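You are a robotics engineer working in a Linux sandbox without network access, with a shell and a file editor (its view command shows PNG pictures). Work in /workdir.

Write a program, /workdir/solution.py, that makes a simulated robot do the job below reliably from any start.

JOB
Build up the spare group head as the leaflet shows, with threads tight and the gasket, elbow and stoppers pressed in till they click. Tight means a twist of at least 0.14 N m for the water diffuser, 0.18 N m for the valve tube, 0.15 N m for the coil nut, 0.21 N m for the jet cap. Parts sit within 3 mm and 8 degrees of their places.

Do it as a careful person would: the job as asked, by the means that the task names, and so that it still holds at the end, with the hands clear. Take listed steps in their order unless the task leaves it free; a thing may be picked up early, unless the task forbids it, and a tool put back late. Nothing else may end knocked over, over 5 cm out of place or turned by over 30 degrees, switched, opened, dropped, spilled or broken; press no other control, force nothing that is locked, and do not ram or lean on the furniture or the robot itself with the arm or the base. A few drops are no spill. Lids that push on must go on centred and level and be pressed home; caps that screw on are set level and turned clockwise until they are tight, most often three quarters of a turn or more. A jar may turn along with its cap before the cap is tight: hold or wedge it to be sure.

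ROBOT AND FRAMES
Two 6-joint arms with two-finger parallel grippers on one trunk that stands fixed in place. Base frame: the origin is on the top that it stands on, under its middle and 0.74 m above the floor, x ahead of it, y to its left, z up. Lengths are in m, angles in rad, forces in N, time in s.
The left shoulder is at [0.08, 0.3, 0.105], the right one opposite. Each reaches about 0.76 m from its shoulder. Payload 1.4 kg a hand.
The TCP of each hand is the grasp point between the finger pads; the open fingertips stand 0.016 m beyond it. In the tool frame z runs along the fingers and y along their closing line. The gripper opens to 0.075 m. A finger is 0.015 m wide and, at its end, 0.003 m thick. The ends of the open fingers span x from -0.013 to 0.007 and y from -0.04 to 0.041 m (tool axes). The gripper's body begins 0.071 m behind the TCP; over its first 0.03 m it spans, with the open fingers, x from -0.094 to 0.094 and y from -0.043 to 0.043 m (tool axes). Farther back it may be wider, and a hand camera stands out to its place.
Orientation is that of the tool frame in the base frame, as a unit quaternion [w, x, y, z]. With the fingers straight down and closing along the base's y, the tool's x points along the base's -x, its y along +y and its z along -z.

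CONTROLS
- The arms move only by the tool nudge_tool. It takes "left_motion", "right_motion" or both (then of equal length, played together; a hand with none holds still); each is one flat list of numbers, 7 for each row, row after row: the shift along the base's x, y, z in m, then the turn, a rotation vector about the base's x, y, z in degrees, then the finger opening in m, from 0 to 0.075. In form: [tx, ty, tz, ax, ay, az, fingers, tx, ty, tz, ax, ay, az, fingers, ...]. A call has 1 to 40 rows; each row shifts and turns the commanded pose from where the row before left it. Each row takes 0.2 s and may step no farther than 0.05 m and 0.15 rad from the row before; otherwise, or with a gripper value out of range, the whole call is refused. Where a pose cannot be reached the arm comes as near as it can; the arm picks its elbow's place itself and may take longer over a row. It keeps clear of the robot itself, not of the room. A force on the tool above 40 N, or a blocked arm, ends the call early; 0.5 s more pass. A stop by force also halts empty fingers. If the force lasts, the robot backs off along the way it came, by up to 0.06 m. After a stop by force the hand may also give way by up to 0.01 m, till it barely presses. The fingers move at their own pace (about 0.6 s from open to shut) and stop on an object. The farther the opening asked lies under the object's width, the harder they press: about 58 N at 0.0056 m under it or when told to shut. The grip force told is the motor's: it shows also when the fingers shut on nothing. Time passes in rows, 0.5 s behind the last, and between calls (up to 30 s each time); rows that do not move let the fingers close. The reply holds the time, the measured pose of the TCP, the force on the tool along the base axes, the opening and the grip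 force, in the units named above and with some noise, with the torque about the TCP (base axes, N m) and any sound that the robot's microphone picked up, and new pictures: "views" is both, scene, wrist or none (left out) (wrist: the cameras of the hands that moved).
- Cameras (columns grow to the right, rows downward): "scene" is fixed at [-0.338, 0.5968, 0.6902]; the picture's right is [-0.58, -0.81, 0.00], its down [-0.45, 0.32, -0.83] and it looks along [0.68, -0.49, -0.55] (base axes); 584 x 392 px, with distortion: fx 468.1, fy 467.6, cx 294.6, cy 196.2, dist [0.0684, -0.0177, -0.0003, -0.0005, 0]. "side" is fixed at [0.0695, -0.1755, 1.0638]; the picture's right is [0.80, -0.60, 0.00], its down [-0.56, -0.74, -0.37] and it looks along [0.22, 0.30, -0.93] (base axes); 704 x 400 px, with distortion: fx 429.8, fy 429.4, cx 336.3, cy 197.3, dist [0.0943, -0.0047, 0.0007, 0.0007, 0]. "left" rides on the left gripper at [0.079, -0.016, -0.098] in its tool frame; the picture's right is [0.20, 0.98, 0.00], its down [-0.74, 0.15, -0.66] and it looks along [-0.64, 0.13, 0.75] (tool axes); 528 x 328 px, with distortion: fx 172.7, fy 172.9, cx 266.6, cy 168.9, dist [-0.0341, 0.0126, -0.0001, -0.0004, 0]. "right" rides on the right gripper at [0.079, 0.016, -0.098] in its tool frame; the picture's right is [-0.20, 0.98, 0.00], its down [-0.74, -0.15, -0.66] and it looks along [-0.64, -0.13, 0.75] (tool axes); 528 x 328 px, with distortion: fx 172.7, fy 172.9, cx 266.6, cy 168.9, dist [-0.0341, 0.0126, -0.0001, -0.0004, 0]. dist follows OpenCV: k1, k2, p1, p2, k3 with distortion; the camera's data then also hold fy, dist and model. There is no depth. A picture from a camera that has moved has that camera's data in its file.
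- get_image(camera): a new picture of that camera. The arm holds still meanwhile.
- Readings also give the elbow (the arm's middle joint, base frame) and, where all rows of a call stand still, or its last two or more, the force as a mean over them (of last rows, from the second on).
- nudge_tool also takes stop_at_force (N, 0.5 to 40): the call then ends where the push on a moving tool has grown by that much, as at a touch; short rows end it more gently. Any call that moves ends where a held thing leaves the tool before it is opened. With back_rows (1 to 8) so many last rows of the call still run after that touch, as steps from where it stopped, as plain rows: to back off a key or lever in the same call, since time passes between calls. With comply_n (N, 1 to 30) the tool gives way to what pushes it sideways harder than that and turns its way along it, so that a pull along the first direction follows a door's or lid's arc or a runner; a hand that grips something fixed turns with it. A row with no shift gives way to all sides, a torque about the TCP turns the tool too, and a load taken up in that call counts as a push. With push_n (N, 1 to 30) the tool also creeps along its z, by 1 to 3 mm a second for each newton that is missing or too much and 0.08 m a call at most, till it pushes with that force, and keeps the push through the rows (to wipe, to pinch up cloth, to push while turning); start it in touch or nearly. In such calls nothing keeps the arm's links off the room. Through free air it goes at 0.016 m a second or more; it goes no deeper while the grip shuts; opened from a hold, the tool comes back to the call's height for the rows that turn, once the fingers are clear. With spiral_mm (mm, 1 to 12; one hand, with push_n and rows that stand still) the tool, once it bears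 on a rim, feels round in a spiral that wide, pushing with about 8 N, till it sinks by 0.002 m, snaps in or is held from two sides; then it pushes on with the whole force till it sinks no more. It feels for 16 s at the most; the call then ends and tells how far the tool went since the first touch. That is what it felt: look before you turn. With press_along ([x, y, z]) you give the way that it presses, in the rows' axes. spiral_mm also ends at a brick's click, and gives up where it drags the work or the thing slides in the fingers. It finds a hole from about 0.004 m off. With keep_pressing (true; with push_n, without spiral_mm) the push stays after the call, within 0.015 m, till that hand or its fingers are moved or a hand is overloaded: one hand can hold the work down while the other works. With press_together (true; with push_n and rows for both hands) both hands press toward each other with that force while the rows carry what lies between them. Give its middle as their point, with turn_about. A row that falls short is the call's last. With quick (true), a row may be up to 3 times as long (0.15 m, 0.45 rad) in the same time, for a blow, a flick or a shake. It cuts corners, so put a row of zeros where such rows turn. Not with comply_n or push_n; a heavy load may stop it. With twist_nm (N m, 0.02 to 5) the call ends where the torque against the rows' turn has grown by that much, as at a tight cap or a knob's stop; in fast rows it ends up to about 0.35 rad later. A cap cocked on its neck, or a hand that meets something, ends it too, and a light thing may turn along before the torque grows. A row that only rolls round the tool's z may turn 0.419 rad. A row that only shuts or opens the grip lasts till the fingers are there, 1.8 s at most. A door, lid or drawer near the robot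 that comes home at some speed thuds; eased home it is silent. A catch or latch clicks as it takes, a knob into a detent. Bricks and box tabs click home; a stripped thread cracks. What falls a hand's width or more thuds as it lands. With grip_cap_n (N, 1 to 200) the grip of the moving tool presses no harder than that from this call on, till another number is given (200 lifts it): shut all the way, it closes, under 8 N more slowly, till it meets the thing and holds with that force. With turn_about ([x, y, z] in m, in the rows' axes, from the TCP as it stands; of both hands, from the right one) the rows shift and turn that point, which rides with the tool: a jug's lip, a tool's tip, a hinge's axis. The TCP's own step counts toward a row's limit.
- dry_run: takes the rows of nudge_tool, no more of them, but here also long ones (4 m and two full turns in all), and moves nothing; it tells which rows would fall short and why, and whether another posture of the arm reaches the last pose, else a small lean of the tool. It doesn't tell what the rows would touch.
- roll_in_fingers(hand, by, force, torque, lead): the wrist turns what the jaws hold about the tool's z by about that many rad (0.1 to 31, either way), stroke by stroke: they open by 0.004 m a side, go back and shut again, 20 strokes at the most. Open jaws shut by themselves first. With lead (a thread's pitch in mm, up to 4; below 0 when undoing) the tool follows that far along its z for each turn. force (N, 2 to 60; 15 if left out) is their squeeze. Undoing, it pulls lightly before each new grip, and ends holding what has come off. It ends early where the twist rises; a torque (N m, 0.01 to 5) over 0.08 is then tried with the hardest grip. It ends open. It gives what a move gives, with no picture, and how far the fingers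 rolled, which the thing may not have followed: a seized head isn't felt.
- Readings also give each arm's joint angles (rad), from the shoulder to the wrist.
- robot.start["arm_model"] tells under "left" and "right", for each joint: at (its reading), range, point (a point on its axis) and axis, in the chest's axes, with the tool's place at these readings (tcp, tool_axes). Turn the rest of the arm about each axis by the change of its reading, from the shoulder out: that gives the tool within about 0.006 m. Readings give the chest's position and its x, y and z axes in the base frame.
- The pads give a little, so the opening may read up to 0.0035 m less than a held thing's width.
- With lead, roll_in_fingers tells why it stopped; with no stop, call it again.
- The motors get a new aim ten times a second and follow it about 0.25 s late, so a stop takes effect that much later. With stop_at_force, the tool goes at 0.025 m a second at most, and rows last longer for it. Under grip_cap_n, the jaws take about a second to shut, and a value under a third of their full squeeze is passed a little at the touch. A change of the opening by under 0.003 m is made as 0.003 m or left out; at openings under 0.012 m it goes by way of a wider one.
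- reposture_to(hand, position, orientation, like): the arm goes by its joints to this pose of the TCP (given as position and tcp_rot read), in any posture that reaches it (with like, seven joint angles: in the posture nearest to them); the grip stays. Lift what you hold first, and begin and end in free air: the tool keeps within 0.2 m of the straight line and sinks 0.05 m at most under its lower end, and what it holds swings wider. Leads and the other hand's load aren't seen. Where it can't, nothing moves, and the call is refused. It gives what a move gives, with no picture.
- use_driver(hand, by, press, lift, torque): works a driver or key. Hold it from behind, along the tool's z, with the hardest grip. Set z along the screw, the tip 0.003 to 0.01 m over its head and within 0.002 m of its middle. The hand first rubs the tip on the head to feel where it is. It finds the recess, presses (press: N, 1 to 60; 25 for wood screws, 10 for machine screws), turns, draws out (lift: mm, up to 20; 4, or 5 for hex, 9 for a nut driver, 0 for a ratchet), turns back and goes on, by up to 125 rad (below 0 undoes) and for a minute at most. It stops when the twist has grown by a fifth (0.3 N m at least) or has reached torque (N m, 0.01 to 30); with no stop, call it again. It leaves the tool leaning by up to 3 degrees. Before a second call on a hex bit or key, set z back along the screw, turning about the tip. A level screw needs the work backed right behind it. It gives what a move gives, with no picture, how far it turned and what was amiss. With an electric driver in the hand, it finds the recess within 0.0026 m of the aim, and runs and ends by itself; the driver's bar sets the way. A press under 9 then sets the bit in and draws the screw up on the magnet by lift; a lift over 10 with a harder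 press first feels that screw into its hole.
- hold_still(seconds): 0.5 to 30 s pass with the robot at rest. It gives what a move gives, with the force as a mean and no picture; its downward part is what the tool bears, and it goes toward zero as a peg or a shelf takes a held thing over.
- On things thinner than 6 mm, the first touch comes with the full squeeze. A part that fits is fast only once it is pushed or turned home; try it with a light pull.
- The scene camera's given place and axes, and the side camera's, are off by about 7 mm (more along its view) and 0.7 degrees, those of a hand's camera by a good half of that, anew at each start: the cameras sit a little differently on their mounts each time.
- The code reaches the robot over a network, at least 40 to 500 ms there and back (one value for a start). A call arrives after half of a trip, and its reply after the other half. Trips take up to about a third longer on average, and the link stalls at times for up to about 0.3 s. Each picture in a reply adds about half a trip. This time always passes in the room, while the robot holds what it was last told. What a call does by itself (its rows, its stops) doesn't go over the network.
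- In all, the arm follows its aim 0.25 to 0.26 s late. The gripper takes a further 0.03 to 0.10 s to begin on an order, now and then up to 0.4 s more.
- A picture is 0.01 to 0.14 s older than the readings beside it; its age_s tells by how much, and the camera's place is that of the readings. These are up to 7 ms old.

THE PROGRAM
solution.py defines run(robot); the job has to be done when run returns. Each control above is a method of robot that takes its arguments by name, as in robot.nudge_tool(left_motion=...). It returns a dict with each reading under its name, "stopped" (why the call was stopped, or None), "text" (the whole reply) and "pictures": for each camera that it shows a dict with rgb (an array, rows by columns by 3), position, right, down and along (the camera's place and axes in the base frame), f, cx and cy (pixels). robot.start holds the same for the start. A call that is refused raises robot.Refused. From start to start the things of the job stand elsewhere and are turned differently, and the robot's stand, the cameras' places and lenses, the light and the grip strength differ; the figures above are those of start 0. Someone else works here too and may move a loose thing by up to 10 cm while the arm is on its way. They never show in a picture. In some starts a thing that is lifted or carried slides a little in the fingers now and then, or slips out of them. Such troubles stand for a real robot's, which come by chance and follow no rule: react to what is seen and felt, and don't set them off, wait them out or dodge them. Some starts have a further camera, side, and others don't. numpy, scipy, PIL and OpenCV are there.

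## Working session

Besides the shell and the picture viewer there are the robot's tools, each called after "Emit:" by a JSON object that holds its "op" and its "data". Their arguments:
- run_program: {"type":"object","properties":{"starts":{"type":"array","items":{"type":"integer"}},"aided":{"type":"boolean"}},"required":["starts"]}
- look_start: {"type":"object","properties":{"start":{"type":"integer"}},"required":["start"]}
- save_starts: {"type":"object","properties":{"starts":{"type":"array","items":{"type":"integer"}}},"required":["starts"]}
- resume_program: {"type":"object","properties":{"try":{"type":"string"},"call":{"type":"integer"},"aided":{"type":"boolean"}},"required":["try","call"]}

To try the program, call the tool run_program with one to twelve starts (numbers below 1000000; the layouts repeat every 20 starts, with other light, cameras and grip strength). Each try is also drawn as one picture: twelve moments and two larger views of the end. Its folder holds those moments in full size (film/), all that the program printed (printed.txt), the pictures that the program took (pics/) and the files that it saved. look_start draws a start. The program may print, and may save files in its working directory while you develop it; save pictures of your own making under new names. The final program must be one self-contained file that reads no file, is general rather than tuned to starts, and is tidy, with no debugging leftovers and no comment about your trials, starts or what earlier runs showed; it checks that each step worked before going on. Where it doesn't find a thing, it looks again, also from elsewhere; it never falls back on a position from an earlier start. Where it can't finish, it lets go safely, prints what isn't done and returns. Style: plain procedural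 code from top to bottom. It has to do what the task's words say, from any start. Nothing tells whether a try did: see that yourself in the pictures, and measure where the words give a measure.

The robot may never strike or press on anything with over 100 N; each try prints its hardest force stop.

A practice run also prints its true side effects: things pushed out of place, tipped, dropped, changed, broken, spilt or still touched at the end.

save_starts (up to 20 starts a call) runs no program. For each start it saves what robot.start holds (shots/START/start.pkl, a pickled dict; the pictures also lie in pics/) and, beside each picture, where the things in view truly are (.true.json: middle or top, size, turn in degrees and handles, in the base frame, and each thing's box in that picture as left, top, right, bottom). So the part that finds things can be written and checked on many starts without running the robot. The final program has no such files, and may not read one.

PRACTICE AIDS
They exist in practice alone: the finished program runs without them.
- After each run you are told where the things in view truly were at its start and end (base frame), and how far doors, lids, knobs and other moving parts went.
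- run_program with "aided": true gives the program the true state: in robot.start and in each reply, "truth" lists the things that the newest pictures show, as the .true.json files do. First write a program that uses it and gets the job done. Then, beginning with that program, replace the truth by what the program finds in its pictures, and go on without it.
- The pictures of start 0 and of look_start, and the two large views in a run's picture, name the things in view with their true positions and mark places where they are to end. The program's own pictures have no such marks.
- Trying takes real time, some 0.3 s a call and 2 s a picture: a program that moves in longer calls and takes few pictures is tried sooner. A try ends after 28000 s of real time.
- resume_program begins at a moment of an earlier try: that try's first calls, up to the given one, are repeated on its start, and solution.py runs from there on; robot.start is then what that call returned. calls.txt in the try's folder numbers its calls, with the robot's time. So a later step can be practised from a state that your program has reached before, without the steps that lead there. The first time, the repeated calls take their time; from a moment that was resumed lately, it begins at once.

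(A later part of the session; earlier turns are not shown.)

```bash
cd /workdir/dev/src; cat a_geometry.py b_things.py
```

```text
"""Builds up the spare group head with two arms.

Lengths are in mm and angles in degrees, except in twists (mm, rad) and in the
calls to the robot. Poses are 4 x 4 matrices.
"""
import itertools
from types import SimpleNamespace

import cv2
import numpy as np
from numpy.linalg import inv, norm
from scipy.optimize import linear_sum_assignment
from scipy.spatial.transform import Rotation

job = SimpleNamespace()


class Trouble(Exception):
    """A step did not work."""


# ---------------------------------------------------------------- geometry

def rotation(vector):
    return cv2.Rodrigues(np.array(vector, float))[0]


def frame(axes, place):
    pose = np.eye(4)
    pose[:3, :3], pose[:3, 3] = axes, place
    return pose


def at(x=0, y=0, z=0, yaw=0):
    return frame(rotation([0, 0, np.radians(yaw)]), [x, y, z])


def twist(six):
    return frame(rotation(six[3:]), six[:3])


def untwist(pose):
    return np.r_[pose[:3, 3], Rotation.from_matrix(pose[:3, :3]).as_rotvec()]


def carry_twist(pose):
    """The matrix that takes a twist in the pose's frame to the outer frame."""
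    axes = pose[:3, :3]
    return np.block([[axes, np.cross(pose[:3, 3], axes.T).T], [np.zeros((3, 3)), axes]])


def moved(pose, points):
    return np.asarray(points, float) @ pose[:3, :3].T + pose[:3, 3]


def wrap(angle, period=360):
    return (angle + period / 2) % period - period / 2


def bearing(vector):
    return np.degrees(np.arctan2(vector[1], vector[0]))


def yaw_of(pose):
    return bearing(pose[:2, 1]) - 90


def tilt_of(pose):
    return np.degrees(np.arccos(np.clip(pose[2, 2], -1, 1)))


def posture(place, heading, lean=0):
    """A tool pose: fingers down, camera looking along heading, tips leaning that way."""
    return at(*place, heading) @ twist([0, 0, 0, 0, np.radians(180 - lean), 0])


def spread(*sigmas):
    """The covariance of a twist, from standard deviations in mm and degrees."""
    return np.diag(np.r_[sigmas[:3], np.radians(sigmas[3:])] ** 2)


def grid(*axes):
    return np.array(list(itertools.product(*axes)), float)


# ---------------------------------------------------------------- solids
# A shape is a list of solids, each upright in its own frame. "edges" names those that are looked for in pictures:
# top, bottom, sides and the rim of the hole.

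def disc(radius, low, high, edges="tbs", hole=0, x=0, y=0):
    return SimpleNamespace(middle=np.array([x, y], float), radius=radius, corners=None,
                           low=low, high=high, edges=edges, hole=hole, frame=None)


def spout(radius, start, end, z):
    """A round pipe along y."""
    solid = disc(radius, start, end, "ts")
    solid.frame = at(z=z) @ twist([0, 0, 0, -np.pi / 2, 0, 0])
    return solid


def into_solid(solid, points):
    return points if solid.frame is None else moved(inv(solid.frame), points)


def out_of_solid(solid, points):
    return points if solid.frame is None else moved(solid.frame, points)


def prism(corners, low, high, edges="tbs", hole=0):
    corners = np.array(corners, float)
    middle = corners.mean(0)
    return SimpleNamespace(middle=middle, radius=norm(corners - middle, axis=1).max(), corners=corners,
                           low=low, high=high, edges=edges, hole=hole, frame=None)


def box(x0, x1, y0, y1, low, high, edges="tbs", hole=0):
    return prism([[x0, y0], [x1, y0], [x1, y1], [x0, y1]], low, high, edges, hole)


def hexagon(flats, low, high, edges="tbs"):
    angle = np.radians(30 + 60 * np.arange(6))
    return prism(flats / 3 ** 0.5 * np.c_[np.cos(angle), np.sin(angle)], low, high, edges)


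def circle(middle, radius, z, step):
    """Points on a level circle, each with its direction along the circle."""
    angle = np.linspace(0, 2 * np.pi, max(8, round(2 * np.pi * radius / step)), endpoint=False)
    cos, sin = np.cos(angle), np.sin(angle)
    return np.c_[middle[0] + radius * cos, middle[1] + radius * sin, z + 0 * cos, -sin, cos, 0 * cos]


def line(start, end, step):
    start, span = np.array(start, float), np.subtract(end, start)
    count = max(1, round(norm(span) / step))
    share = (np.arange(count)[:, None] + 0.5) / count
    return np.c_[start + share * span, np.tile(span / norm(span), (count, 1))]


def solid_edges(solid, eye, step):
    pieces, corners, eye = [], solid.corners, into_solid(solid, eye)
    for letter, z in (("t", solid.high), ("b", solid.low)):
        if letter in solid.edges and corners is None:
            pieces.append(circle(solid.middle, solid.radius, z, step))
        elif letter in solid.edges:
            pieces += [line([*a, z], [*b, z], step) for a, b in zip(np.roll(corners, 1, 0), corners)]
    if "s" in solid.edges:
        if corners is None:
            away = eye[:2] - solid.middle
            angle = np.radians(bearing(away)) + np.array([1, -1]) * np.arccos(min(1, solid.radius / norm(away)))
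            corners = solid.middle + solid.radius * np.c_[np.cos(angle), np.sin(angle)]
        pieces += [line([*corner, solid.low], [*corner, solid.high], step) for corner in corners]
    if "h" in solid.edges:
        pieces.append(circle(solid.middle, solid.hole, solid.high, step))
    if solid.frame is not None:
        pieces = [np.c_[moved(solid.frame, piece[:, :3]), piece[:, 3:] @ solid.frame[:3, :3].T] for piece in pieces]
    return pieces


def round_span(start, rays, radius):
    square, lead = (rays ** 2).sum(1) + 1e-12, rays @ start
    room = lead ** 2 - square * (start @ start - radius ** 2)
    root = np.sqrt(np.maximum(room, 0))
    return np.where(room > 0, (-lead - root) / square, np.inf), np.where(room > 0, (root - lead) / square, -np.inf)


def hidden(shape, viewpoint, points, grow=-0.2):
    """Which of the points the shape hides from the viewpoint."""
    result = np.zeros(len(points), bool)
    for solid in shape:
        eye = into_solid(solid, viewpoint)
        rays = into_solid(solid, points) - eye + 1e-9
        low, high = (solid.low - grow - eye[2]) / rays[:, 2], (solid.high + grow - eye[2]) / rays[:, 2]
        enter, leave = np.maximum(np.minimum(low, high), 0), np.maximum(low, high)
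        if solid.corners is None:
            first, last = round_span(eye[:2] - solid.middle, rays[:, :2], solid.radius + grow)
        else:
            sides = solid.corners - np.roll(solid.corners, 1, 0)
            normals = np.c_[sides[:, 1], -sides[:, 0]] / norm(sides, axis=1)[:, None]
            speed = rays[:, :2] @ normals.T + 1e-12
            meet = (((solid.corners - eye[:2]) * normals).sum(1) + grow) / speed
            first, last = np.where(speed < 0, meet, -np.inf).max(1), np.where(speed > 0, meet, np.inf).min(1)
        enter, leave = np.maximum(enter, first), np.minimum(leave, last)
        if solid.hole:
            first, last = round_span(eye[:2] - solid.middle, rays[:, :2], solid.hole - grow)
            enter = np.where((first <= enter) & (enter < last), last, enter)
        result |= (enter < leave) & (enter < 1)
    return result


# ---------------------------------------------------------------- the things

FINGER_EDGES = [([6.81, 3.54, 8.71], [7.24, 7.61, -15.58]), ([7.24, 7.61, -15.58], [7.25, 22.5, -51.9]),
                ([-6.63, -0.51, 7.3], [-46.63, 2.01, -36.04])]
FINGER_HULLS = [[[7, 0, 10], [7, 3.3, 10], [0, 0, 15], [-7, -0.5, 7.4], [-7, 3, 7.4], [7, 7.6, -16], [7, 0, -16]],
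                [[7, 0, -16], [7, 7.6, -16], [-7, -0.5, 7.4], [-7, 3, 7.4], [7, 27, -62], [7, 28, -75], [7, 0, -75],
                 [-47, 1, -36], [-89, 2, -67], [-59, 24, -67]]]
GRIPPER_HULL = grid([-93, 9], [-62, 62], [-65, -145])
TIP = 15


def rounded_box(half_x, half_y, corner):
    angles = np.radians([0, 45, 90])
    quarter = np.c_[half_x - corner + corner * np.cos(angles), half_y - corner + corner * np.sin(angles)]
    return np.vstack([quarter, quarter[::-1] * [-1, 1], -quarter, quarter[::-1] * [1, -1]])


BOWL, VALVE, JET, BLOCK = -72.3, 7.7, 64.2, 109.8
FLOOR = 6
ROBOT = [disc(55, 0, 500, "", 0, 10), disc(48, 0, 160, "", 0, 60, 300), disc(48, 0, 160, "", 0, 60, -300)]
PARKED = [disc(95, 0, 400, "")]
TRAY, TAPER = [prism(rounded_box(95.5, 116.1, 10), 0, 15, "")], 4.5
HEAD = [box(-125, 125, -58, 58, 0, 8.7), disc(45.7, 41, 47.5, "tsh", 37, BOWL), disc(44, 9, 41, "", 0, BOWL),
        box(-30, 96.6, -20, 20, 9, 40, ""), box(96.6, 122.8, -48.5, 48.5, 9, 43.9, "t"),
        disc(5.5, 43.8, 43.9, "t", 0, BLOCK, 32.5), disc(5.5, 43.8, 43.9, "t", 0, BLOCK, -32.5),
        disc(25.1, 41, 44.4, "t", 0, BOWL), disc(3.5, 44.4, 54.3, "ts", 0, BOWL),
        disc(13.8, 40, 48.3, "tbs", 0, VALVE), disc(8.3, 48.3, 56, "tsh", 6.5, VALVE),
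        disc(14.8, 40, 48.3, "tbs", 0, JET), disc(10.1, 48.3, 54, "tsh", 9.1, JET)]
SHAPES = {
    "water diffuser": [disc(14.6, 0, 12, "tbsh", 4.4)],
    "shower cup": [disc(27.8, 1.5, 20, "ts"), disc(30, 0, 1.5, "b")],
    "blue gasket": [disc(36.5, 0, 8, "tbh", 29)],
    "flow jet": [hexagon(10.3, 8, 22), disc(3.9, 0, 8, "bs")],
    "jet strainer": [disc(7.8, 0, 22)],
    "copper ring": [disc(14.9, 0, 2, "tbh", 11.7)],
    "jet cap": [hexagon(29.2, 0, 22, "bs"), disc(12.8, 22, 26.2, "t"), disc(10.2, 0, 0.1, "b")],
    "valve seal": [disc(14.1, 0, 3, "tbh", 9.9)],
    "valve plunger": [disc(5.4, 0, 28)],
    "valve tube": [hexagon(25.4, 0, 10), disc(7.9, 10, 44.3, "ts"), disc(4.9, 44.3, 56, ""), disc(4.1, 56, 69, "ts")],
    "solenoid coil": [box(-17, 17, -17.8, 17.8, 0, 36, "tbsh", 8.3), box(-3, 3, -28.2, -18, 9, 10, "t"),
                      box(4.8, 11.4, -28.2, -18, 19.5, 20.5, "t"), box(-11.4, -4.8, -28.2, -18, 19.5, 20.5, "t")],
    "coil washer": [disc(11.9, 0, 2, "tbh", 5.6)],
    "coil nut": [disc(12.1, 0, 10, "tbsh", 5.3)],
    "drain elbow": [disc(6.5, 17.3, 21, "t"), disc(8.5, 9.6, 17.3, "bs"), disc(8.5, 0, 9.1, "bs"), spout(3.6, 7, 22, 14.5)],
    "red stopper": [disc(8.4, 7, 20), disc(4.7, 0, 7, "bs")]}
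PLAIN, BRASS = (-0.11, 0.07), (-0.23, -0.42)
TINTS = {"water diffuser": BRASS, "flow jet": BRASS, "valve tube": BRASS, "coil nut": BRASS,
         "blue gasket": (0.2, 0.37), "copper ring": (-0.35, -0.08), "red stopper": (-0.74, 0.03), "jet cap": (-0.17, 0)}
PEG_TOP = 18
TOP_HEAVY = ["flow jet", "jet cap", "red stopper"]


def step(name, x, y, z, entry, slack, width, hold, depth, turn=0, squeeze=40, keyed=False, torque=0, turns=3,
         press=None, aside=0, drop=0, collar=False, snug=False, spare=0.26, yaw=0):
    """A step of the leaflet.

    The part ends with its foot at x, y, z on the head. It first meets the head at the height entry. The fingers bring
    it to drop above its end, and may let it go slack above that. They take it where it is width wide, hold above its
    foot, aside from its axis and depth behind their tips, at any heading or at multiples of turn.
    A keyed part has a set heading, yaw. A thread is turned to its torque and spare more. A push fit is pressed with the
    fingertips press apart; it clicks unless it is merely snug. A collar lies round a boss on a base of its own width."""
    return SimpleNamespace(name=name, seat=at(x, y, z, yaw), entry=entry, slack=slack, width=width, hold=hold, depth=depth,
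                           turn=turn, squeeze=squeeze, keyed=keyed, torque=torque, thread=360 * turns, press=press,
                           aside=aside, drop=drop, collar=collar, snug=snug, spare=spare)


LEAFLET = [
    step("water diffuser", BOWL, 0, 44.4, 54.5, 3, 29.2, 7, 4.5, torque=0.14, drop=3.75),
    step("shower cup", BOWL, 0, 40, 56.5, 3, 56, 13, 6, squeeze=9),
    step("blue gasket", BOWL, 0, 41, 60, 2.5, 7.5, 6.5, 1.5, squeeze=9, press=62, aside=32.8, drop=15.5),
    step("flow jet", JET, 0, 40, 54, 4, 10.3, 18.5, 3.5, turn=60),
    step("jet strainer", JET, 0, 48, 62, 4, 15.6, 17, 5, squeeze=25),
    step("copper ring", JET, 0, 48.3, 70, 9, 29.8, 1, 3.5, squeeze=25, collar=True),
    step("jet cap", JET, 0, 50.3, 70, 3, 29, 13, 8, turn=60, torque=0.21, drop=3.75),
    step("valve seal", VALVE, 0, 48.3, 56, 3.2, 28.2, 1.5, 3.5, squeeze=60, collar=True, snug=True, press=21.5),
    step("valve plunger", VALVE, 0, 48, 56, 4, 10.8, 23, 6),
    step("valve tube", VALVE, 0, 51, 76, 3, 25, 6, 4, turn=60, torque=0.18, drop=3.75),
    # Tightening the nut takes the coil along clockwise, so it is set a little the other way.
    step("solenoid coil", VALVE, 0, 61, 120, 5, 35, 29, 8, turn=90, keyed=True, yaw=5.8),
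    step("coil washer", VALVE, 0, 97, 120, 4, 23.8, 1, 3.5, drop=3),
    step("coil nut", VALVE, 0, 98.3, 120, 3, 24.2, 7.5, 4, torque=0.15, turns=6, drop=9, spare=0.14),
    step("drain elbow", VALVE, 0, 110, 120, 5, 16.4, 14.5, 7, turn=180, squeeze=60, keyed=True, press=0),
    step("red stopper", BLOCK, 32.5, 37, 44, 4, 16.8, 16.5, 5, squeeze=60, press=0),
    step("red stopper", BLOCK, -32.5, 37, 44, 4, 16.8, 16.5, 5, squeeze=60, press=0)]
BY_SIZE = [["blue gasket", "shower cup", "solenoid coil"],
           ["valve seal", "water diffuser", "coil washer", "coil nut", "copper ring", "red stopper", "valve tube"],
           ["jet cap", "jet strainer", "drain elbow"], ["valve plunger", "flow jet"]]
```

```bash
cd /workdir/dev/src; cat c_arms.py d_pictures.py
```

```text
# ---------------------------------------------------------------- arms
# job.state holds what is learnt from the pictures, with its covariance in job.doubt. For each arm: the
# errors of the six joint readings, of the base's place and of the tool's length, and a twist of the
# camera on its mount. For the head and each tray: x, y and yaw.

JOINTS = [0, 1, 3, 4, 5, 6]
STRAIGHTEST = np.radians(26)
MOST_SAG, MOST_STEERING = np.array([30, 30, 30, 0.15, 0.15, 0.15]), np.array([3.5, 3.5, 0, 0.05, 0.05, 0.05])
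LEFT_CAMERA = frame(Rotation.from_rotvec([-34.36, -27.96, 74.70], degrees=True).as_matrix(), [79.9, -16.1, -102.4])


def new_hand(name, index):
    model, side = job.reply["arm_model"][name], 1 - 2 * index
    chest = np.array(job.reply["chest position"])
    axes = np.array(model["axis"])[JOINTS]
    tool_axes = Rotation.from_matrix(np.array(model["tool_axes"]).T).as_matrix()
    hand = SimpleNamespace(
        name=name, side=side, zero=np.array(model["at"])[JOINTS], limits=np.array(model["range"])[JOINTS],
        pivots=1000 * (np.array(model["point"])[JOINTS] + chest), axes=axes / norm(axes, axis=1)[:, None],
        home=frame(tool_axes, 1000 * (model["tcp"] + chest)),
        camera=np.diag([1, side, 1, 1]) @ LEFT_CAMERA @ np.diag([side, 1, 1, 1]),
        errors=slice(16 * index, 16 * index + 10), mount=slice(16 * index + 10, 16 * index + 16), held=None,
        tint=None, sag=np.zeros(6))
    hand.limits[2, 0] = STRAIGHTEST
    hand.base = hand.pivots[0, :2]
    centre = hand.pivots[5] + hand.axes[5] * ((hand.pivots[4] - hand.pivots[5]) @ hand.axes[5])
    hand.wrist = moved(inv(hand.home), centre)
    hand.links = norm(np.diff([*hand.pivots[1:4], centre], axis=0), axis=1)
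    hand.shape_at_zero = arm_shape(hand, hand.home[None])[0][0]
    hand.aim, hand.width = read_pose(hand), opening(hand)
    return hand


def read_pose(hand):
    turn = Rotation.from_quat(np.roll(job.reply[hand.name + "_tcp_rot"], -1))
    return frame(turn.as_matrix(), 1000 * np.array(job.reply[hand.name + "_position"]))


def read_angles(hand):
    return np.array(job.reply[hand.name + "_joint angles"])[JOINTS]


def opening(hand):
    return 1000 * job.reply[hand.name + "_width"]


def force(hand):
    return np.array(job.reply[hand.name + "_wrist_force"])


def chain(hand, angles):
    """The tool's pose at these joint angles, and each joint's twist."""
    pose, pivots, axes = np.eye(4), [], []
    for pivot, axis, angle in zip(hand.pivots, hand.axes, angles - hand.zero):
        pivots.append(moved(pose, pivot))
        axes.append(pose[:3, :3] @ axis)
        turn = rotation(axis * angle)
        pose = pose @ frame(turn, pivot - turn @ pivot)
    return pose @ hand.home, np.c_[np.cross(pivots, axes), axes].T


def arm_shape(hand, poses):
    """For tool poses: the six joints' angles in the arm's own terms, and the places of the wrist's two motors."""
    tool_x, tool_z = poses[:, :3, 0], poses[:, :3, 2]
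    centre = poses[:, :3, :3] @ hand.wrist + poses[:, :3, 3]
    swing = np.arctan2(centre[:, 1] - hand.base[1], centre[:, 0] - hand.base[0])
    out, up = np.c_[np.cos(swing), np.sin(swing), 0 * swing], np.array([0, 0, 1])
    pitch = np.arctan2((tool_z * out).sum(1), -tool_z[:, 2])
    bend = np.arcsin(np.clip((tool_z * np.cross(up, out)).sum(1), -1, 1))
    ahead = out * np.cos(pitch)[:, None] + up * np.sin(pitch)[:, None]
    roll = np.arctan2((np.cross(ahead, -tool_x) * tool_z).sum(1), -(ahead * tool_x).sum(1))
    elbow_end = centre + hand.links[2] * (up * np.cos(pitch)[:, None] - out * np.sin(pitch)[:, None])
    reach = ((elbow_end - [*hand.base, 0]) * out).sum(1) - norm(hand.pivots[1, :2] - hand.base)
    rise = elbow_end[:, 2] - hand.pivots[1, 2]
    upper, fore, chord = hand.links[0], hand.links[1], np.hypot(reach, rise)
    lift = np.arctan2(rise, reach) + np.arccos(np.clip((upper ** 2 + chord ** 2 - fore ** 2) / (2 * upper * chord), -1, 1))
    fold = np.arccos(np.clip((chord ** 2 - upper ** 2 - fore ** 2) / (2 * upper * fore), -1, 1))
    angles = np.c_[swing * hand.axes[0, 2], -lift, fold, lift - fold - pitch, bend * hand.axes[4, 0],
                   -roll * hand.axes[5, 2]]
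    return angles, np.stack([elbow_end, centre + 40 * ahead], 1)


def solve_arm(hand, goals):
    """The joint readings at which the tool truly has these poses."""
    errors = job.state[hand.errors]
    angles = arm_shape(hand, at(*-errors[6:9]) @ np.reshape(goals, (-1, 4, 4)) @ at(z=-errors[9]))[0]
    return angles - hand.shape_at_zero + hand.zero - errors[:6]


def reach_margin(hand, goals):
    """How many degrees the tightest joint stays from its limit."""
    angles = solve_arm(hand, goals)
    return np.degrees(np.minimum(angles - hand.limits[:, 0], hand.limits[:, 1] - angles).min(1))


def true_pose(hand, pose, angles):
    errors = job.state[hand.errors]
    bent = chain(hand, angles + errors[:6])[0] @ inv(chain(hand, angles)[0])
    return at(*errors[6:9]) @ bent @ pose @ at(z=errors[9])


def where(hand):
    return true_pose(hand, read_pose(hand), read_angles(hand))


def as_read(hand, goal):
    """What the readings will say when the tool truly has this pose."""
    errors, angles = job.state[hand.errors], solve_arm(hand, goal)[0]
    bent = chain(hand, angles + errors[:6])[0] @ inv(chain(hand, angles)[0])
    return inv(bent) @ at(*-errors[6:9]) @ goal @ at(z=-errors[9])


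# ---------------------------------------------------------------- motion

def command(control, **arguments):
    reply = getattr(job.robot, control)(**arguments)
    job.reply = {**job.reply, **reply}
    job.clicks += "snap" in reply["text"] or "click" in reply["text"]
    return reply


def steps(hand, start, goal, pace, roll=8):
    """Poses along a straight line; the wrist rolls the way that its joint allows."""
    radials = [bearing(pose[:2, 3] - hand.base) for pose in (start, goal)]
    first, last = (radial + wrap(yaw_of(pose) - radial) for radial, pose in zip(radials, (start, goal)))
    level = at(yaw=-first) @ start
    tilt = untwist(inv(level) @ at(yaw=-last) @ goal) * [0, 0, 0, 1, 1, 1]
    shift = goal[:3, 3] - start[:3, 3]
    roll = min(roll, pace / 2)
    count = int(max(norm(shift) / pace, (abs(last - first) + np.degrees(norm(tilt))) / roll)) + 1
    return [frame((at(yaw=first + share * (last - first)) @ level @ twist(share * tilt))[:3, :3],
                  start[:3, 3] + share * shift) for share in np.arange(1, count + 1) / count]


def split(start, goal):
    """Poses from start to goal that are no farther apart than a row may step."""
    shift, turn = goal[:3, 3] - start[:3, 3], untwist(goal @ inv(start))[3:]
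    rolls = norm(np.cross(turn, start[:3, 2])) < 0.015 and norm(shift) < 1.7
    count = int(max(norm(shift) / 49, norm(turn) / (0.41 if rolls else 0.148))) + 1
    return [frame(rotation(share * turn) @ start[:3, :3], start[:3, 3] + share * shift)
            for share in np.arange(1, count + 1) / count]


def play(hand, poses, width=None, rest=0, **options):
    """Leads the commanded pose through these poses, given as they will be read."""
    width = hand.width if width is None else float(np.clip(width, 0, 75))
    poses = [hand.aim, *poses]
    poses = [pose for start, goal in zip(poses, poses[1:]) for pose in split(start, goal)] + poses[-1:] * rest
    views = options.pop("views", "none")
    for first in range(0, len(poses), 40):
        batch, rows = poses[first:first + 40], []
        for start, goal in zip([hand.aim, *batch], batch):
            rows += [*(goal[:3, 3] - start[:3, 3]) / 1000, *np.degrees(untwist(goal @ inv(start))[3:]), width / 1000]
        reply = command("nudge_tool", views=views if first + 40 >= len(poses) else "none",
                        **{hand.name + "_motion": [float(number) for number in rows]}, **options)
        hand.aim, hand.width = batch[-1], width
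        if reply["stopped"] or "out of reach" in reply["text"]:
            hand.aim, hand.sag = read_pose(hand), np.zeros(6)
            if "left the tool" in reply["text"] or "twist_nm" not in options:
                raise Trouble(reply["stopped"] or "the %s arm fell short" % hand.name)
            break
    return reply


def offset(hand):
    """How far the tool stands off its command: a shift and a turn."""
    now = read_pose(hand)
    return np.r_[now[:3, 3] - hand.aim[:3, 3], untwist(now @ inv(hand.aim))[3:]]


def lag(hand):
    """How far the tool stands off its command because something holds it back."""
    return offset(hand) - hand.sag


def note_sag(hand):
    """Notes how far the soft joints let the tool hang off its command in free air."""
    hand.sag = np.clip(offset(hand), -MOST_SAG, MOST_SAG)


def order(hand, goal, sag):
    """The command that brings the tool to this true pose."""
    goal = as_read(hand, goal)
    return frame(rotation(-sag[3:]) @ goal[:3, :3], goal[:3, 3] - sag[:3])


def move(hand, *goals, pace=30, roll=8, **options):
    """Goes through these true poses in straight lines."""
    poses = [hand.aim]
    for goal in goals:
        poses += steps(hand, poses[-1], order(hand, goal, hand.sag), pace, roll)
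    return play(hand, poses[1:], **options)


def settle(hand, goal, within=0.5, tries=4):
    """Corrects the tool's pose in free air until it is this near to the goal."""
    for _ in range(tries):
        miss = untwist(inv(where(hand)) @ goal)
        if norm(miss[:3]) < within and np.degrees(norm(miss[3:])) < 2 * within:
            break
        note_sag(hand)
        move(hand, goal, pace=8)


def sink(hand, goal, by):
    """Lowers the command, and steers the tool back over the goal as far as that takes little force."""
    aim = order(hand, goal, hand.sag + np.clip(lag(hand), -MOST_STEERING, MOST_STEERING))
    aim[2, 3] = hand.aim[2, 3] - by
    play(hand, steps(hand, hand.aim, aim, 2.5))


def height_over(hand, goal):
    return where(hand)[2, 3] - goal[2, 3]


def lower(hand, goal, stage=4, most_lag=6):
    """Goes down to the goal by stages, until the tool is there or is held up."""
    for _ in range(40):
        if height_over(hand, goal) < 0.7 or lag(hand)[2] > most_lag:
            break
        sink(hand, goal, np.clip(height_over(hand, goal), 2, stage))
        note("  low", job.robot.n, (where(hand)[:3, 3] - goal[:3, 3]).round(1), "lag %.1f" % lag(hand)[2], force(hand), true_local(job.current.name))  #dev


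def wiggle(hand, radius):
    """Circles the command out to this radius and back, so that a part that bears lightly on a rim slides off it."""
    sizes = radius * np.minimum(1, 1.5 * np.sin(np.linspace(0, np.pi, 22)[1:]))
    play(hand, [at(*moved(at(yaw=45 * count), [size, 0, 0])) @ hand.aim for count, size in enumerate(sizes)])


def relax(hand):
    """Stops pushing on whatever the tool touches."""
    move(hand, where(hand), pace=6)


def raised(pose, by):
    return at(z=by) @ pose
# ---------------------------------------------------------------- pictures

def new_view(hand, reply):
    picture = reply["pictures"][hand.name]
    view = SimpleNamespace(
        hand=hand, pose=read_pose(hand), angles=read_angles(hand), width=opening(hand),
        focal=np.array([picture["f"], picture["fy"]]), centre=np.array([picture["cx"], picture["cy"]]),
        lens=np.array(picture["dist"]), image=(255 * (picture["rgb"] / 255) ** 0.7).astype("f4"), blockers=[])
    view.grain = grain_of(view.image)
    aim_view(view)
    return view


def place_view(view):
    view.mount = view.hand.camera @ twist(job.state[view.hand.mount])
    view.tool = true_pose(view.hand, view.pose, view.angles)
    view.camera = view.tool @ view.mount


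def aim_view(view):
    """Places the picture's camera by the present calibration, and finds the gripper and the table in it."""
    place_view(view)
    mask = np.zeros(view.image.shape[:2], "u1")
    hulls = [np.add(hull, [0, view.width / 2, 0]) * [1, side, 1] for hull in FINGER_HULLS for side in (1, -1)]
    for hull in hulls + [GRIPPER_HULL]:
        corners = pixels(view, moved(inv(view.mount), hull))
        cv2.fillConvexPoly(mask, cv2.convexHull(np.round(corners).astype("i4")), 1)
    mask[:2], mask[-2:], mask[:, :2], mask[:, -2:] = 1, 1, 1, 1
    view.free = cv2.dilate(mask, np.ones((3, 3), "u1")) == 0
    if view.hand.tint is not None:
        tint = chroma(cv2.GaussianBlur(view.image, (0, 0), 0.7)) - view.hand.tint
        view.table = (150 * np.clip(1.2 - norm(tint, axis=2) / 0.17, 0, 1)).astype("f4")


def look(hand, *goals, rest=2, **options):
    return new_view(hand, move(hand, *goals, rest=rest, views="wrist", **options))


def grain_of(image):
    """A map of the picture's edges: the direction doubled as a complex number, the size up to one."""
    smooth = cv2.GaussianBlur(image, (0, 0), 0.6)
    across, down = (cv2.Scharr(smooth, cv2.CV_32F, k, 1 - k, scale=1 / 32) for k in (1, 0))
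    energy = (across ** 2 + down ** 2).sum(2)
    floor = 9 + 3 * np.median(energy)
    return ((across + 1j * down) ** 2).sum(2) / (cv2.dilate(energy, np.ones((3, 3))) + floor)


def pixels(view, points):
    """Where points, given in the camera's frame, show in the picture."""
    depth = np.maximum(points[..., 2], 1e-3)
    x, y = points[..., 0] / depth, points[..., 1] / depth
    square = np.minimum(x * x + y * y, 6)
    k1, k2, p1, p2, k3 = view.lens
    gain = 1 + square * (k1 + square * (k2 + square * k3))
    bent = np.stack([x * gain + 2 * p1 * x * y + p2 * (square + 2 * x * x),
                     y * gain + p1 * (square + 2 * y * y) + 2 * p2 * x * y], -1)
    return np.clip(bent * view.focal + view.centre, -3000, 3000)


def project(view, points):
    return pixels(view, moved(inv(view.camera), points))


def sample(image, spots, how=cv2.INTER_LINEAR):
    flat = np.asarray(spots, "f4").reshape(-1, 2)
    rows = np.resize(flat, (len(flat) // 1024 + 1, 1024, 2))
    found = cv2.remap(image, rows, None, how, borderMode=cv2.BORDER_REPLICATE)
    return found.reshape(-1, *image.shape[2:])[:len(flat)].reshape(*spots.shape[:-1], *image.shape[2:])


def nearest(image, spots):
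    index = np.clip(spots + 0.5, 0, np.array(image.shape[1::-1]) - 1).astype(int)
    return image[index[..., 1], index[..., 0]]


def outline(view, shape, pose, spacing=2):
    """The shape's edges that the camera can see, as points and directions in the shape's frame."""
    eye = (inv(pose) @ view.camera)[:3, 3]
    step = max(0.8, spacing * norm(eye) / view.focal[0])
    edges = np.vstack([piece for solid in shape for piece in solid_edges(solid, eye, step)])
    edges = edges[~hidden(shape, eye, edges[:, :3])]
    return edges[visible(view, moved(pose, edges[:, :3]), shape)]


def visible(view, points, own=None):
    """Which of the points none of the picture's blockers hides, apart from their own shape."""
    flat = points.reshape(-1, 3)
    clear = np.ones(len(flat), bool)
    for shape, pose in view.blockers:
        if shape is not own:
            clear &= ~hidden(shape, (inv(pose) @ view.camera)[:3, 3], moved(inv(pose), flat), 1)
    return clear.reshape(points.shape[:-1])


def trace(view, edges, into_camera):
    """The edge points' pixels and their normals in the picture."""
    points = edges[:, :3] @ np.swapaxes(into_camera[..., :3, :3], -1, -2) + into_camera[..., None, :3, 3]
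    spots = pixels(view, points)
    along = pixels(view, points + 0.2 * edges[:, 3:] @ np.swapaxes(into_camera[..., :3, :3], -1, -2)) - spots
    along /= norm(along, axis=-1, keepdims=True) + 1e-9
    return points, spots, along[..., ::-1] * [-1, 1]


def agreement(view, edges, into_camera, free):
    """For each pose, how well the picture's edges agree with these, summed, and how many are in view."""
    _, spots, normals = trace(view, edges, into_camera)
    seen = nearest(free, spots)
    grain = sample(view.grain.view("f4").reshape(*free.shape, 2), spots)
    doubled = normals[..., 0] ** 2 - normals[..., 1] ** 2, 2 * normals[..., 0] * normals[..., 1]
    return (seen * (grain[..., 0] * doubled[0] + grain[..., 1] * doubled[1])).sum(-1), seen.sum(-1)


def silhouette(view, shape, pose):
    """Where the shape's first solid borders on the table, as the camera sees it: points on the table."""
    eye, solid = (inv(pose) @ view.camera)[:3, 3], shape[0]
    top = eye[:2] + (solid.corners - eye[:2]) * eye[2] / (eye[2] - solid.high)
    foot = solid.corners - np.sign(solid.corners) * (TAPER if shape is TRAY else 0)
    hull = cv2.convexHull(np.vstack([top, foot]).astype("f4"))[:, 0]
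    step = 3 * norm(eye) / view.focal[0]
    edges = np.vstack([line([*a, 0], [*b, 0], step) for a, b in zip(np.roll(hull, 1, 0), hull) if norm(a - b) > 2])
    return edges[~hidden(shape[1:], eye, edges[:, :3], 2) & visible(view, moved(pose, edges[:, :3]))]


def edge_equations(view, image, edges, into_camera, reach, free):
    """Normal equations for a twist of the shape that lays its edges on the nearest ones in the image, and the
    number of edge points that found one. In an image of one channel only edges that rise outward count."""
    points, spots, normals = trace(view, edges, into_camera)
    seen = nearest(free, spots)
    edges, points, spots, normals = edges[seen], points[seen], spots[seen], normals[seen]
    if len(edges) < 3:
        return np.zeros((6, 6)), np.zeros(6), 0, 0
    offsets = np.arange(-reach - 1, reach + 1.1, 0.5)
    across = spots[:, None] + normals[:, None] * offsets[:, None]
    profile = sum(sample(image, across + k * normals[:, None, ::-1] * [-1, 1], cv2.INTER_CUBIC)
                  for k in (-0.7, 0, 0.7)) / 3
    slope = profile[:, 2:] - profile[:, :-2]
    slope = norm(slope, axis=2) if image.ndim == 3 else np.maximum(slope, 0)
    before, here, after, offsets = slope[:, :-2], slope[:, 1:-1], slope[:, 2:], offsets[2:-2]
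    merit = (here > before) * (here >= after) * np.minimum(here, 60) ** 0.5 * np.exp(-(offsets / reach) ** 2)
    best = np.arange(len(edges)), merit.argmax(1)
    bend = np.minimum(before[best] - 2 * here[best] + after[best], -1e-6)
    miss = offsets[best[1]] + np.clip(0.25 * (before[best] - after[best]) / bend, -0.5, 0.5)
    weight = (merit[best] > 0) * np.clip((here[best] - 3) / 20, 0, 1) / (1 + (4 * miss / reach) ** 2) / 0.7 ** 2
    pull = np.stack([((pixels(view, points + 0.1 * axis) - spots) * normals).sum(1) / 0.1
                     for axis in into_camera[:3, :3].T], 1)
    slopes = np.c_[pull, np.cross(edges[:, :3], pull)]
    return slopes.T @ (slopes * weight[:, None]), slopes.T @ (weight * miss), weight.sum() * 0.7 ** 2, len(edges)


def by_edges(view, shape, pose, reach):
    return edge_equations(view, view.image, outline(view, shape, pose), inv(view.camera) @ pose, reach, view.free)


def by_colour(view, shape, pose, reach):
    return edge_equations(view, view.table, silhouette(view, shape, pose), inv(view.camera) @ pose, reach, view.free)


def fit(views, shape, guess, doubt, reaches=(3, 2, 2, 1.5, 1.5), start=None, method=by_edges):
    """Lays a shape on the pictures. Returns its pose, the covariance and how well the edges agree."""
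    pose, belief = guess if start is None else start, inv(doubt)
    for reach in reaches:
        square, pull = belief.copy(), -belief @ untwist(inv(guess) @ pose)
        for view in views:
            more = method(view, shape, pose, reach)
            square, pull = square + more[0], pull + more[1]
        pose = pose @ twist(np.linalg.solve(square, pull))
    if method is by_edges:
        total, count = np.ravel(scores(views, shape, pose, [pose]))
    else:
        total, count = more[2:]
    return SimpleNamespace(pose=pose, doubt=inv(square), total=total, count=count, match=total / (count + 10))


def scores(views, shape, typical, poses, spacing=2):
    """The agreement and the count of edge points for many poses that look much like the typical one."""
    total, count = np.zeros(len(poses)), np.zeros(len(poses))
    for view in views:
        edges = outline(view, shape, typical, spacing)
        for first in range(0, len(poses) * (len(edges) > 0), 500):
            more = agreement(view, edges, inv(view.camera) @ np.array(poses[first:first + 500]), view.free)
            total[first:first + 500] += more[0]
            count[first:first + 500] += more[1]
    return total, count


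def seek(views, shape, guess, xs, ys, yaws=(0,), zs=(0,), spacing=2):
    """The best of a grid of poses around the guess."""
    poses = [guess @ at(*offset) for offset in grid(xs, ys, zs, yaws)]
    total, count = scores(views, shape, guess, poses, spacing)
    return poses[np.argmax(total / np.sqrt(count + 10))]


def span(half, step):
    return step * np.arange(-round(half / step), round(half / step) + 1)


# ---------------------------------------------------------------- calibration

BODIES = {"head": slice(32, 35), "left tray": slice(35, 38), "right tray": slice(38, 41)}
JITTER = spread(0.6, 0.6, 0.6, 0.27, 0.27, 0.22)


def start_calibration():
    arm = np.r_[np.radians([1, 1, 1, 1.5, 1.5, 2]), 1.5, 1.5, 2.5, 3, 2.7, 2.7, 4.5, np.radians([0.3] * 3)]
    job.state, job.doubt = np.zeros(41), np.diag(np.r_[arm, arm, np.ones(9)] ** 2)
    drift = arm * np.r_[[0.03] * 10, np.zeros(6)]
    job.drift = np.diag(np.r_[drift, drift, [0.1, 0.1, 0.0005] * 3] ** 2)


def body_pose(body):
    x, y, yaw = job.state[BODIES[body]]
    return at(x, y, 0, np.degrees(yaw))


def put_body(body, pose, sigma, angle):
    """Sets a body's place afresh, with this doubt in mm and degrees."""
    rows = BODIES[body]
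    job.state[rows] = *pose[:2, 3], np.radians(yaw_of(pose))
    job.doubt[rows], job.doubt[:, rows] = 0, 0
    job.doubt[rows, rows] = np.diag([sigma, sigma, np.radians(angle)]) ** 2


def learn(slopes, prior, change, posterior):
    """Takes a fitted twist, whose prior was that of the state plus noise, into the state."""
    gain = job.doubt @ slopes.T @ inv(prior)
    job.state = job.state + gain @ change
    job.doubt = job.doubt - gain @ (prior - posterior) @ gain.T


def finger_edges(hand, width):
    pieces = []
    for side in (1, -1):
        for start, end in FINGER_EDGES[:2 if side == -hand.side and width < 70 else 3]:
            edges = line(np.add(start, [0, width / 2, 0]), np.add(end, [0, width / 2, 0]), 2.5)
            pieces.append(edges * [1, side, 1, 1, side, 1])
    return np.vstack(pieces)


def calibrate_mount(hand, views):
    """Finds where the camera sits on the gripper, from the outline of the fingers."""
    everywhere = np.ones_like(views[0].free)
    mounts = np.array([hand.camera @ at(*offset) for offset in grid(span(9, 1), span(9, 1), span(14, 2))])
    merit = sum(agreement(view, finger_edges(hand, view.width)[::3], inv(mounts), everywhere)[0] for view in views)
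    mount, belief = mounts[merit.argmax()], inv(spread(2.7, 2.7, 4.5, 0.3, 0.3, 0.3))
    for reach in (3, 2, 2, 1.5, 1.5, 1.5):
        square, pull, across = belief.copy(), -belief @ untwist(inv(hand.camera) @ mount), -carry_twist(mount)
        for view in views:
            more = edge_equations(view, view.image, finger_edges(hand, view.width), inv(mount), reach, everywhere)
            square += across.T @ more[0] @ across * 2 / len(views)
            pull += across.T @ more[1] * 2 / len(views)
        mount = mount @ twist(np.linalg.solve(square, pull))
    job.state[hand.mount] = untwist(inv(hand.camera) @ mount)
    job.doubt[hand.mount, hand.mount] = inv(square) + spread(0.2, 0.2, 0.3, 0.02, 0.02, 0.02)


def body_doubt(view, body):
    """How the body's pose, as it appears in the picture, depends on the state, and its covariance besides."""
    hand, into = view.hand, inv(body_pose(body))
    slopes = np.zeros((6, len(job.state)))
    joints = chain(hand, view.angles + job.state[hand.errors][:6])[1]
    slopes[:, hand.errors] = -carry_twist(into) @ np.c_[joints, np.eye(6, 3), np.r_[view.tool[:3, 2], 0, 0, 0]]
    slopes[:, hand.mount] = -carry_twist(into @ view.camera)
    slopes[:2, BODIES[body]], slopes[5, BODIES[body]] = into[:2, :3] * [1, 1, 0], [0, 0, 1]
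    noise = carry_twist(into @ view.tool)
    return slopes, noise @ JITTER @ noise.T


def observe(view, body):
    """Fits a body in one picture and learns from it. Returns the shift from where things near it are believed to be
    to where this camera sees them, or None if the body is not there."""
    job.doubt = job.doubt + job.drift
    place_view(view)
    slopes, noise = body_doubt(view, body)
    prior = slopes @ job.doubt @ slopes.T + 2 * noise
    found = fit([view], body_shape(body), body_pose(body), prior, (8, 5, 3, 2), method=by_colour)
    if body == "head":
        fits = [fit([view], built(), body_pose(body), prior, start=start) for start in (body_pose(body), found.pose)]
        found = max(fits, key=lambda one: one.total)
    change = untwist(inv(body_pose(body)) @ found.pose)
    OBSERVED(view, body, found, change, change @ inv(prior) @ change)  #dev
    if found.match < 0.2 or change @ inv(prior) @ change > 100:
        return None
    seen = inv(view.camera) @ found.pose
    learn(slopes, prior, change, found.doubt)
    place_view(view)
    return view.camera @ seen @ inv(body_pose(body))
```

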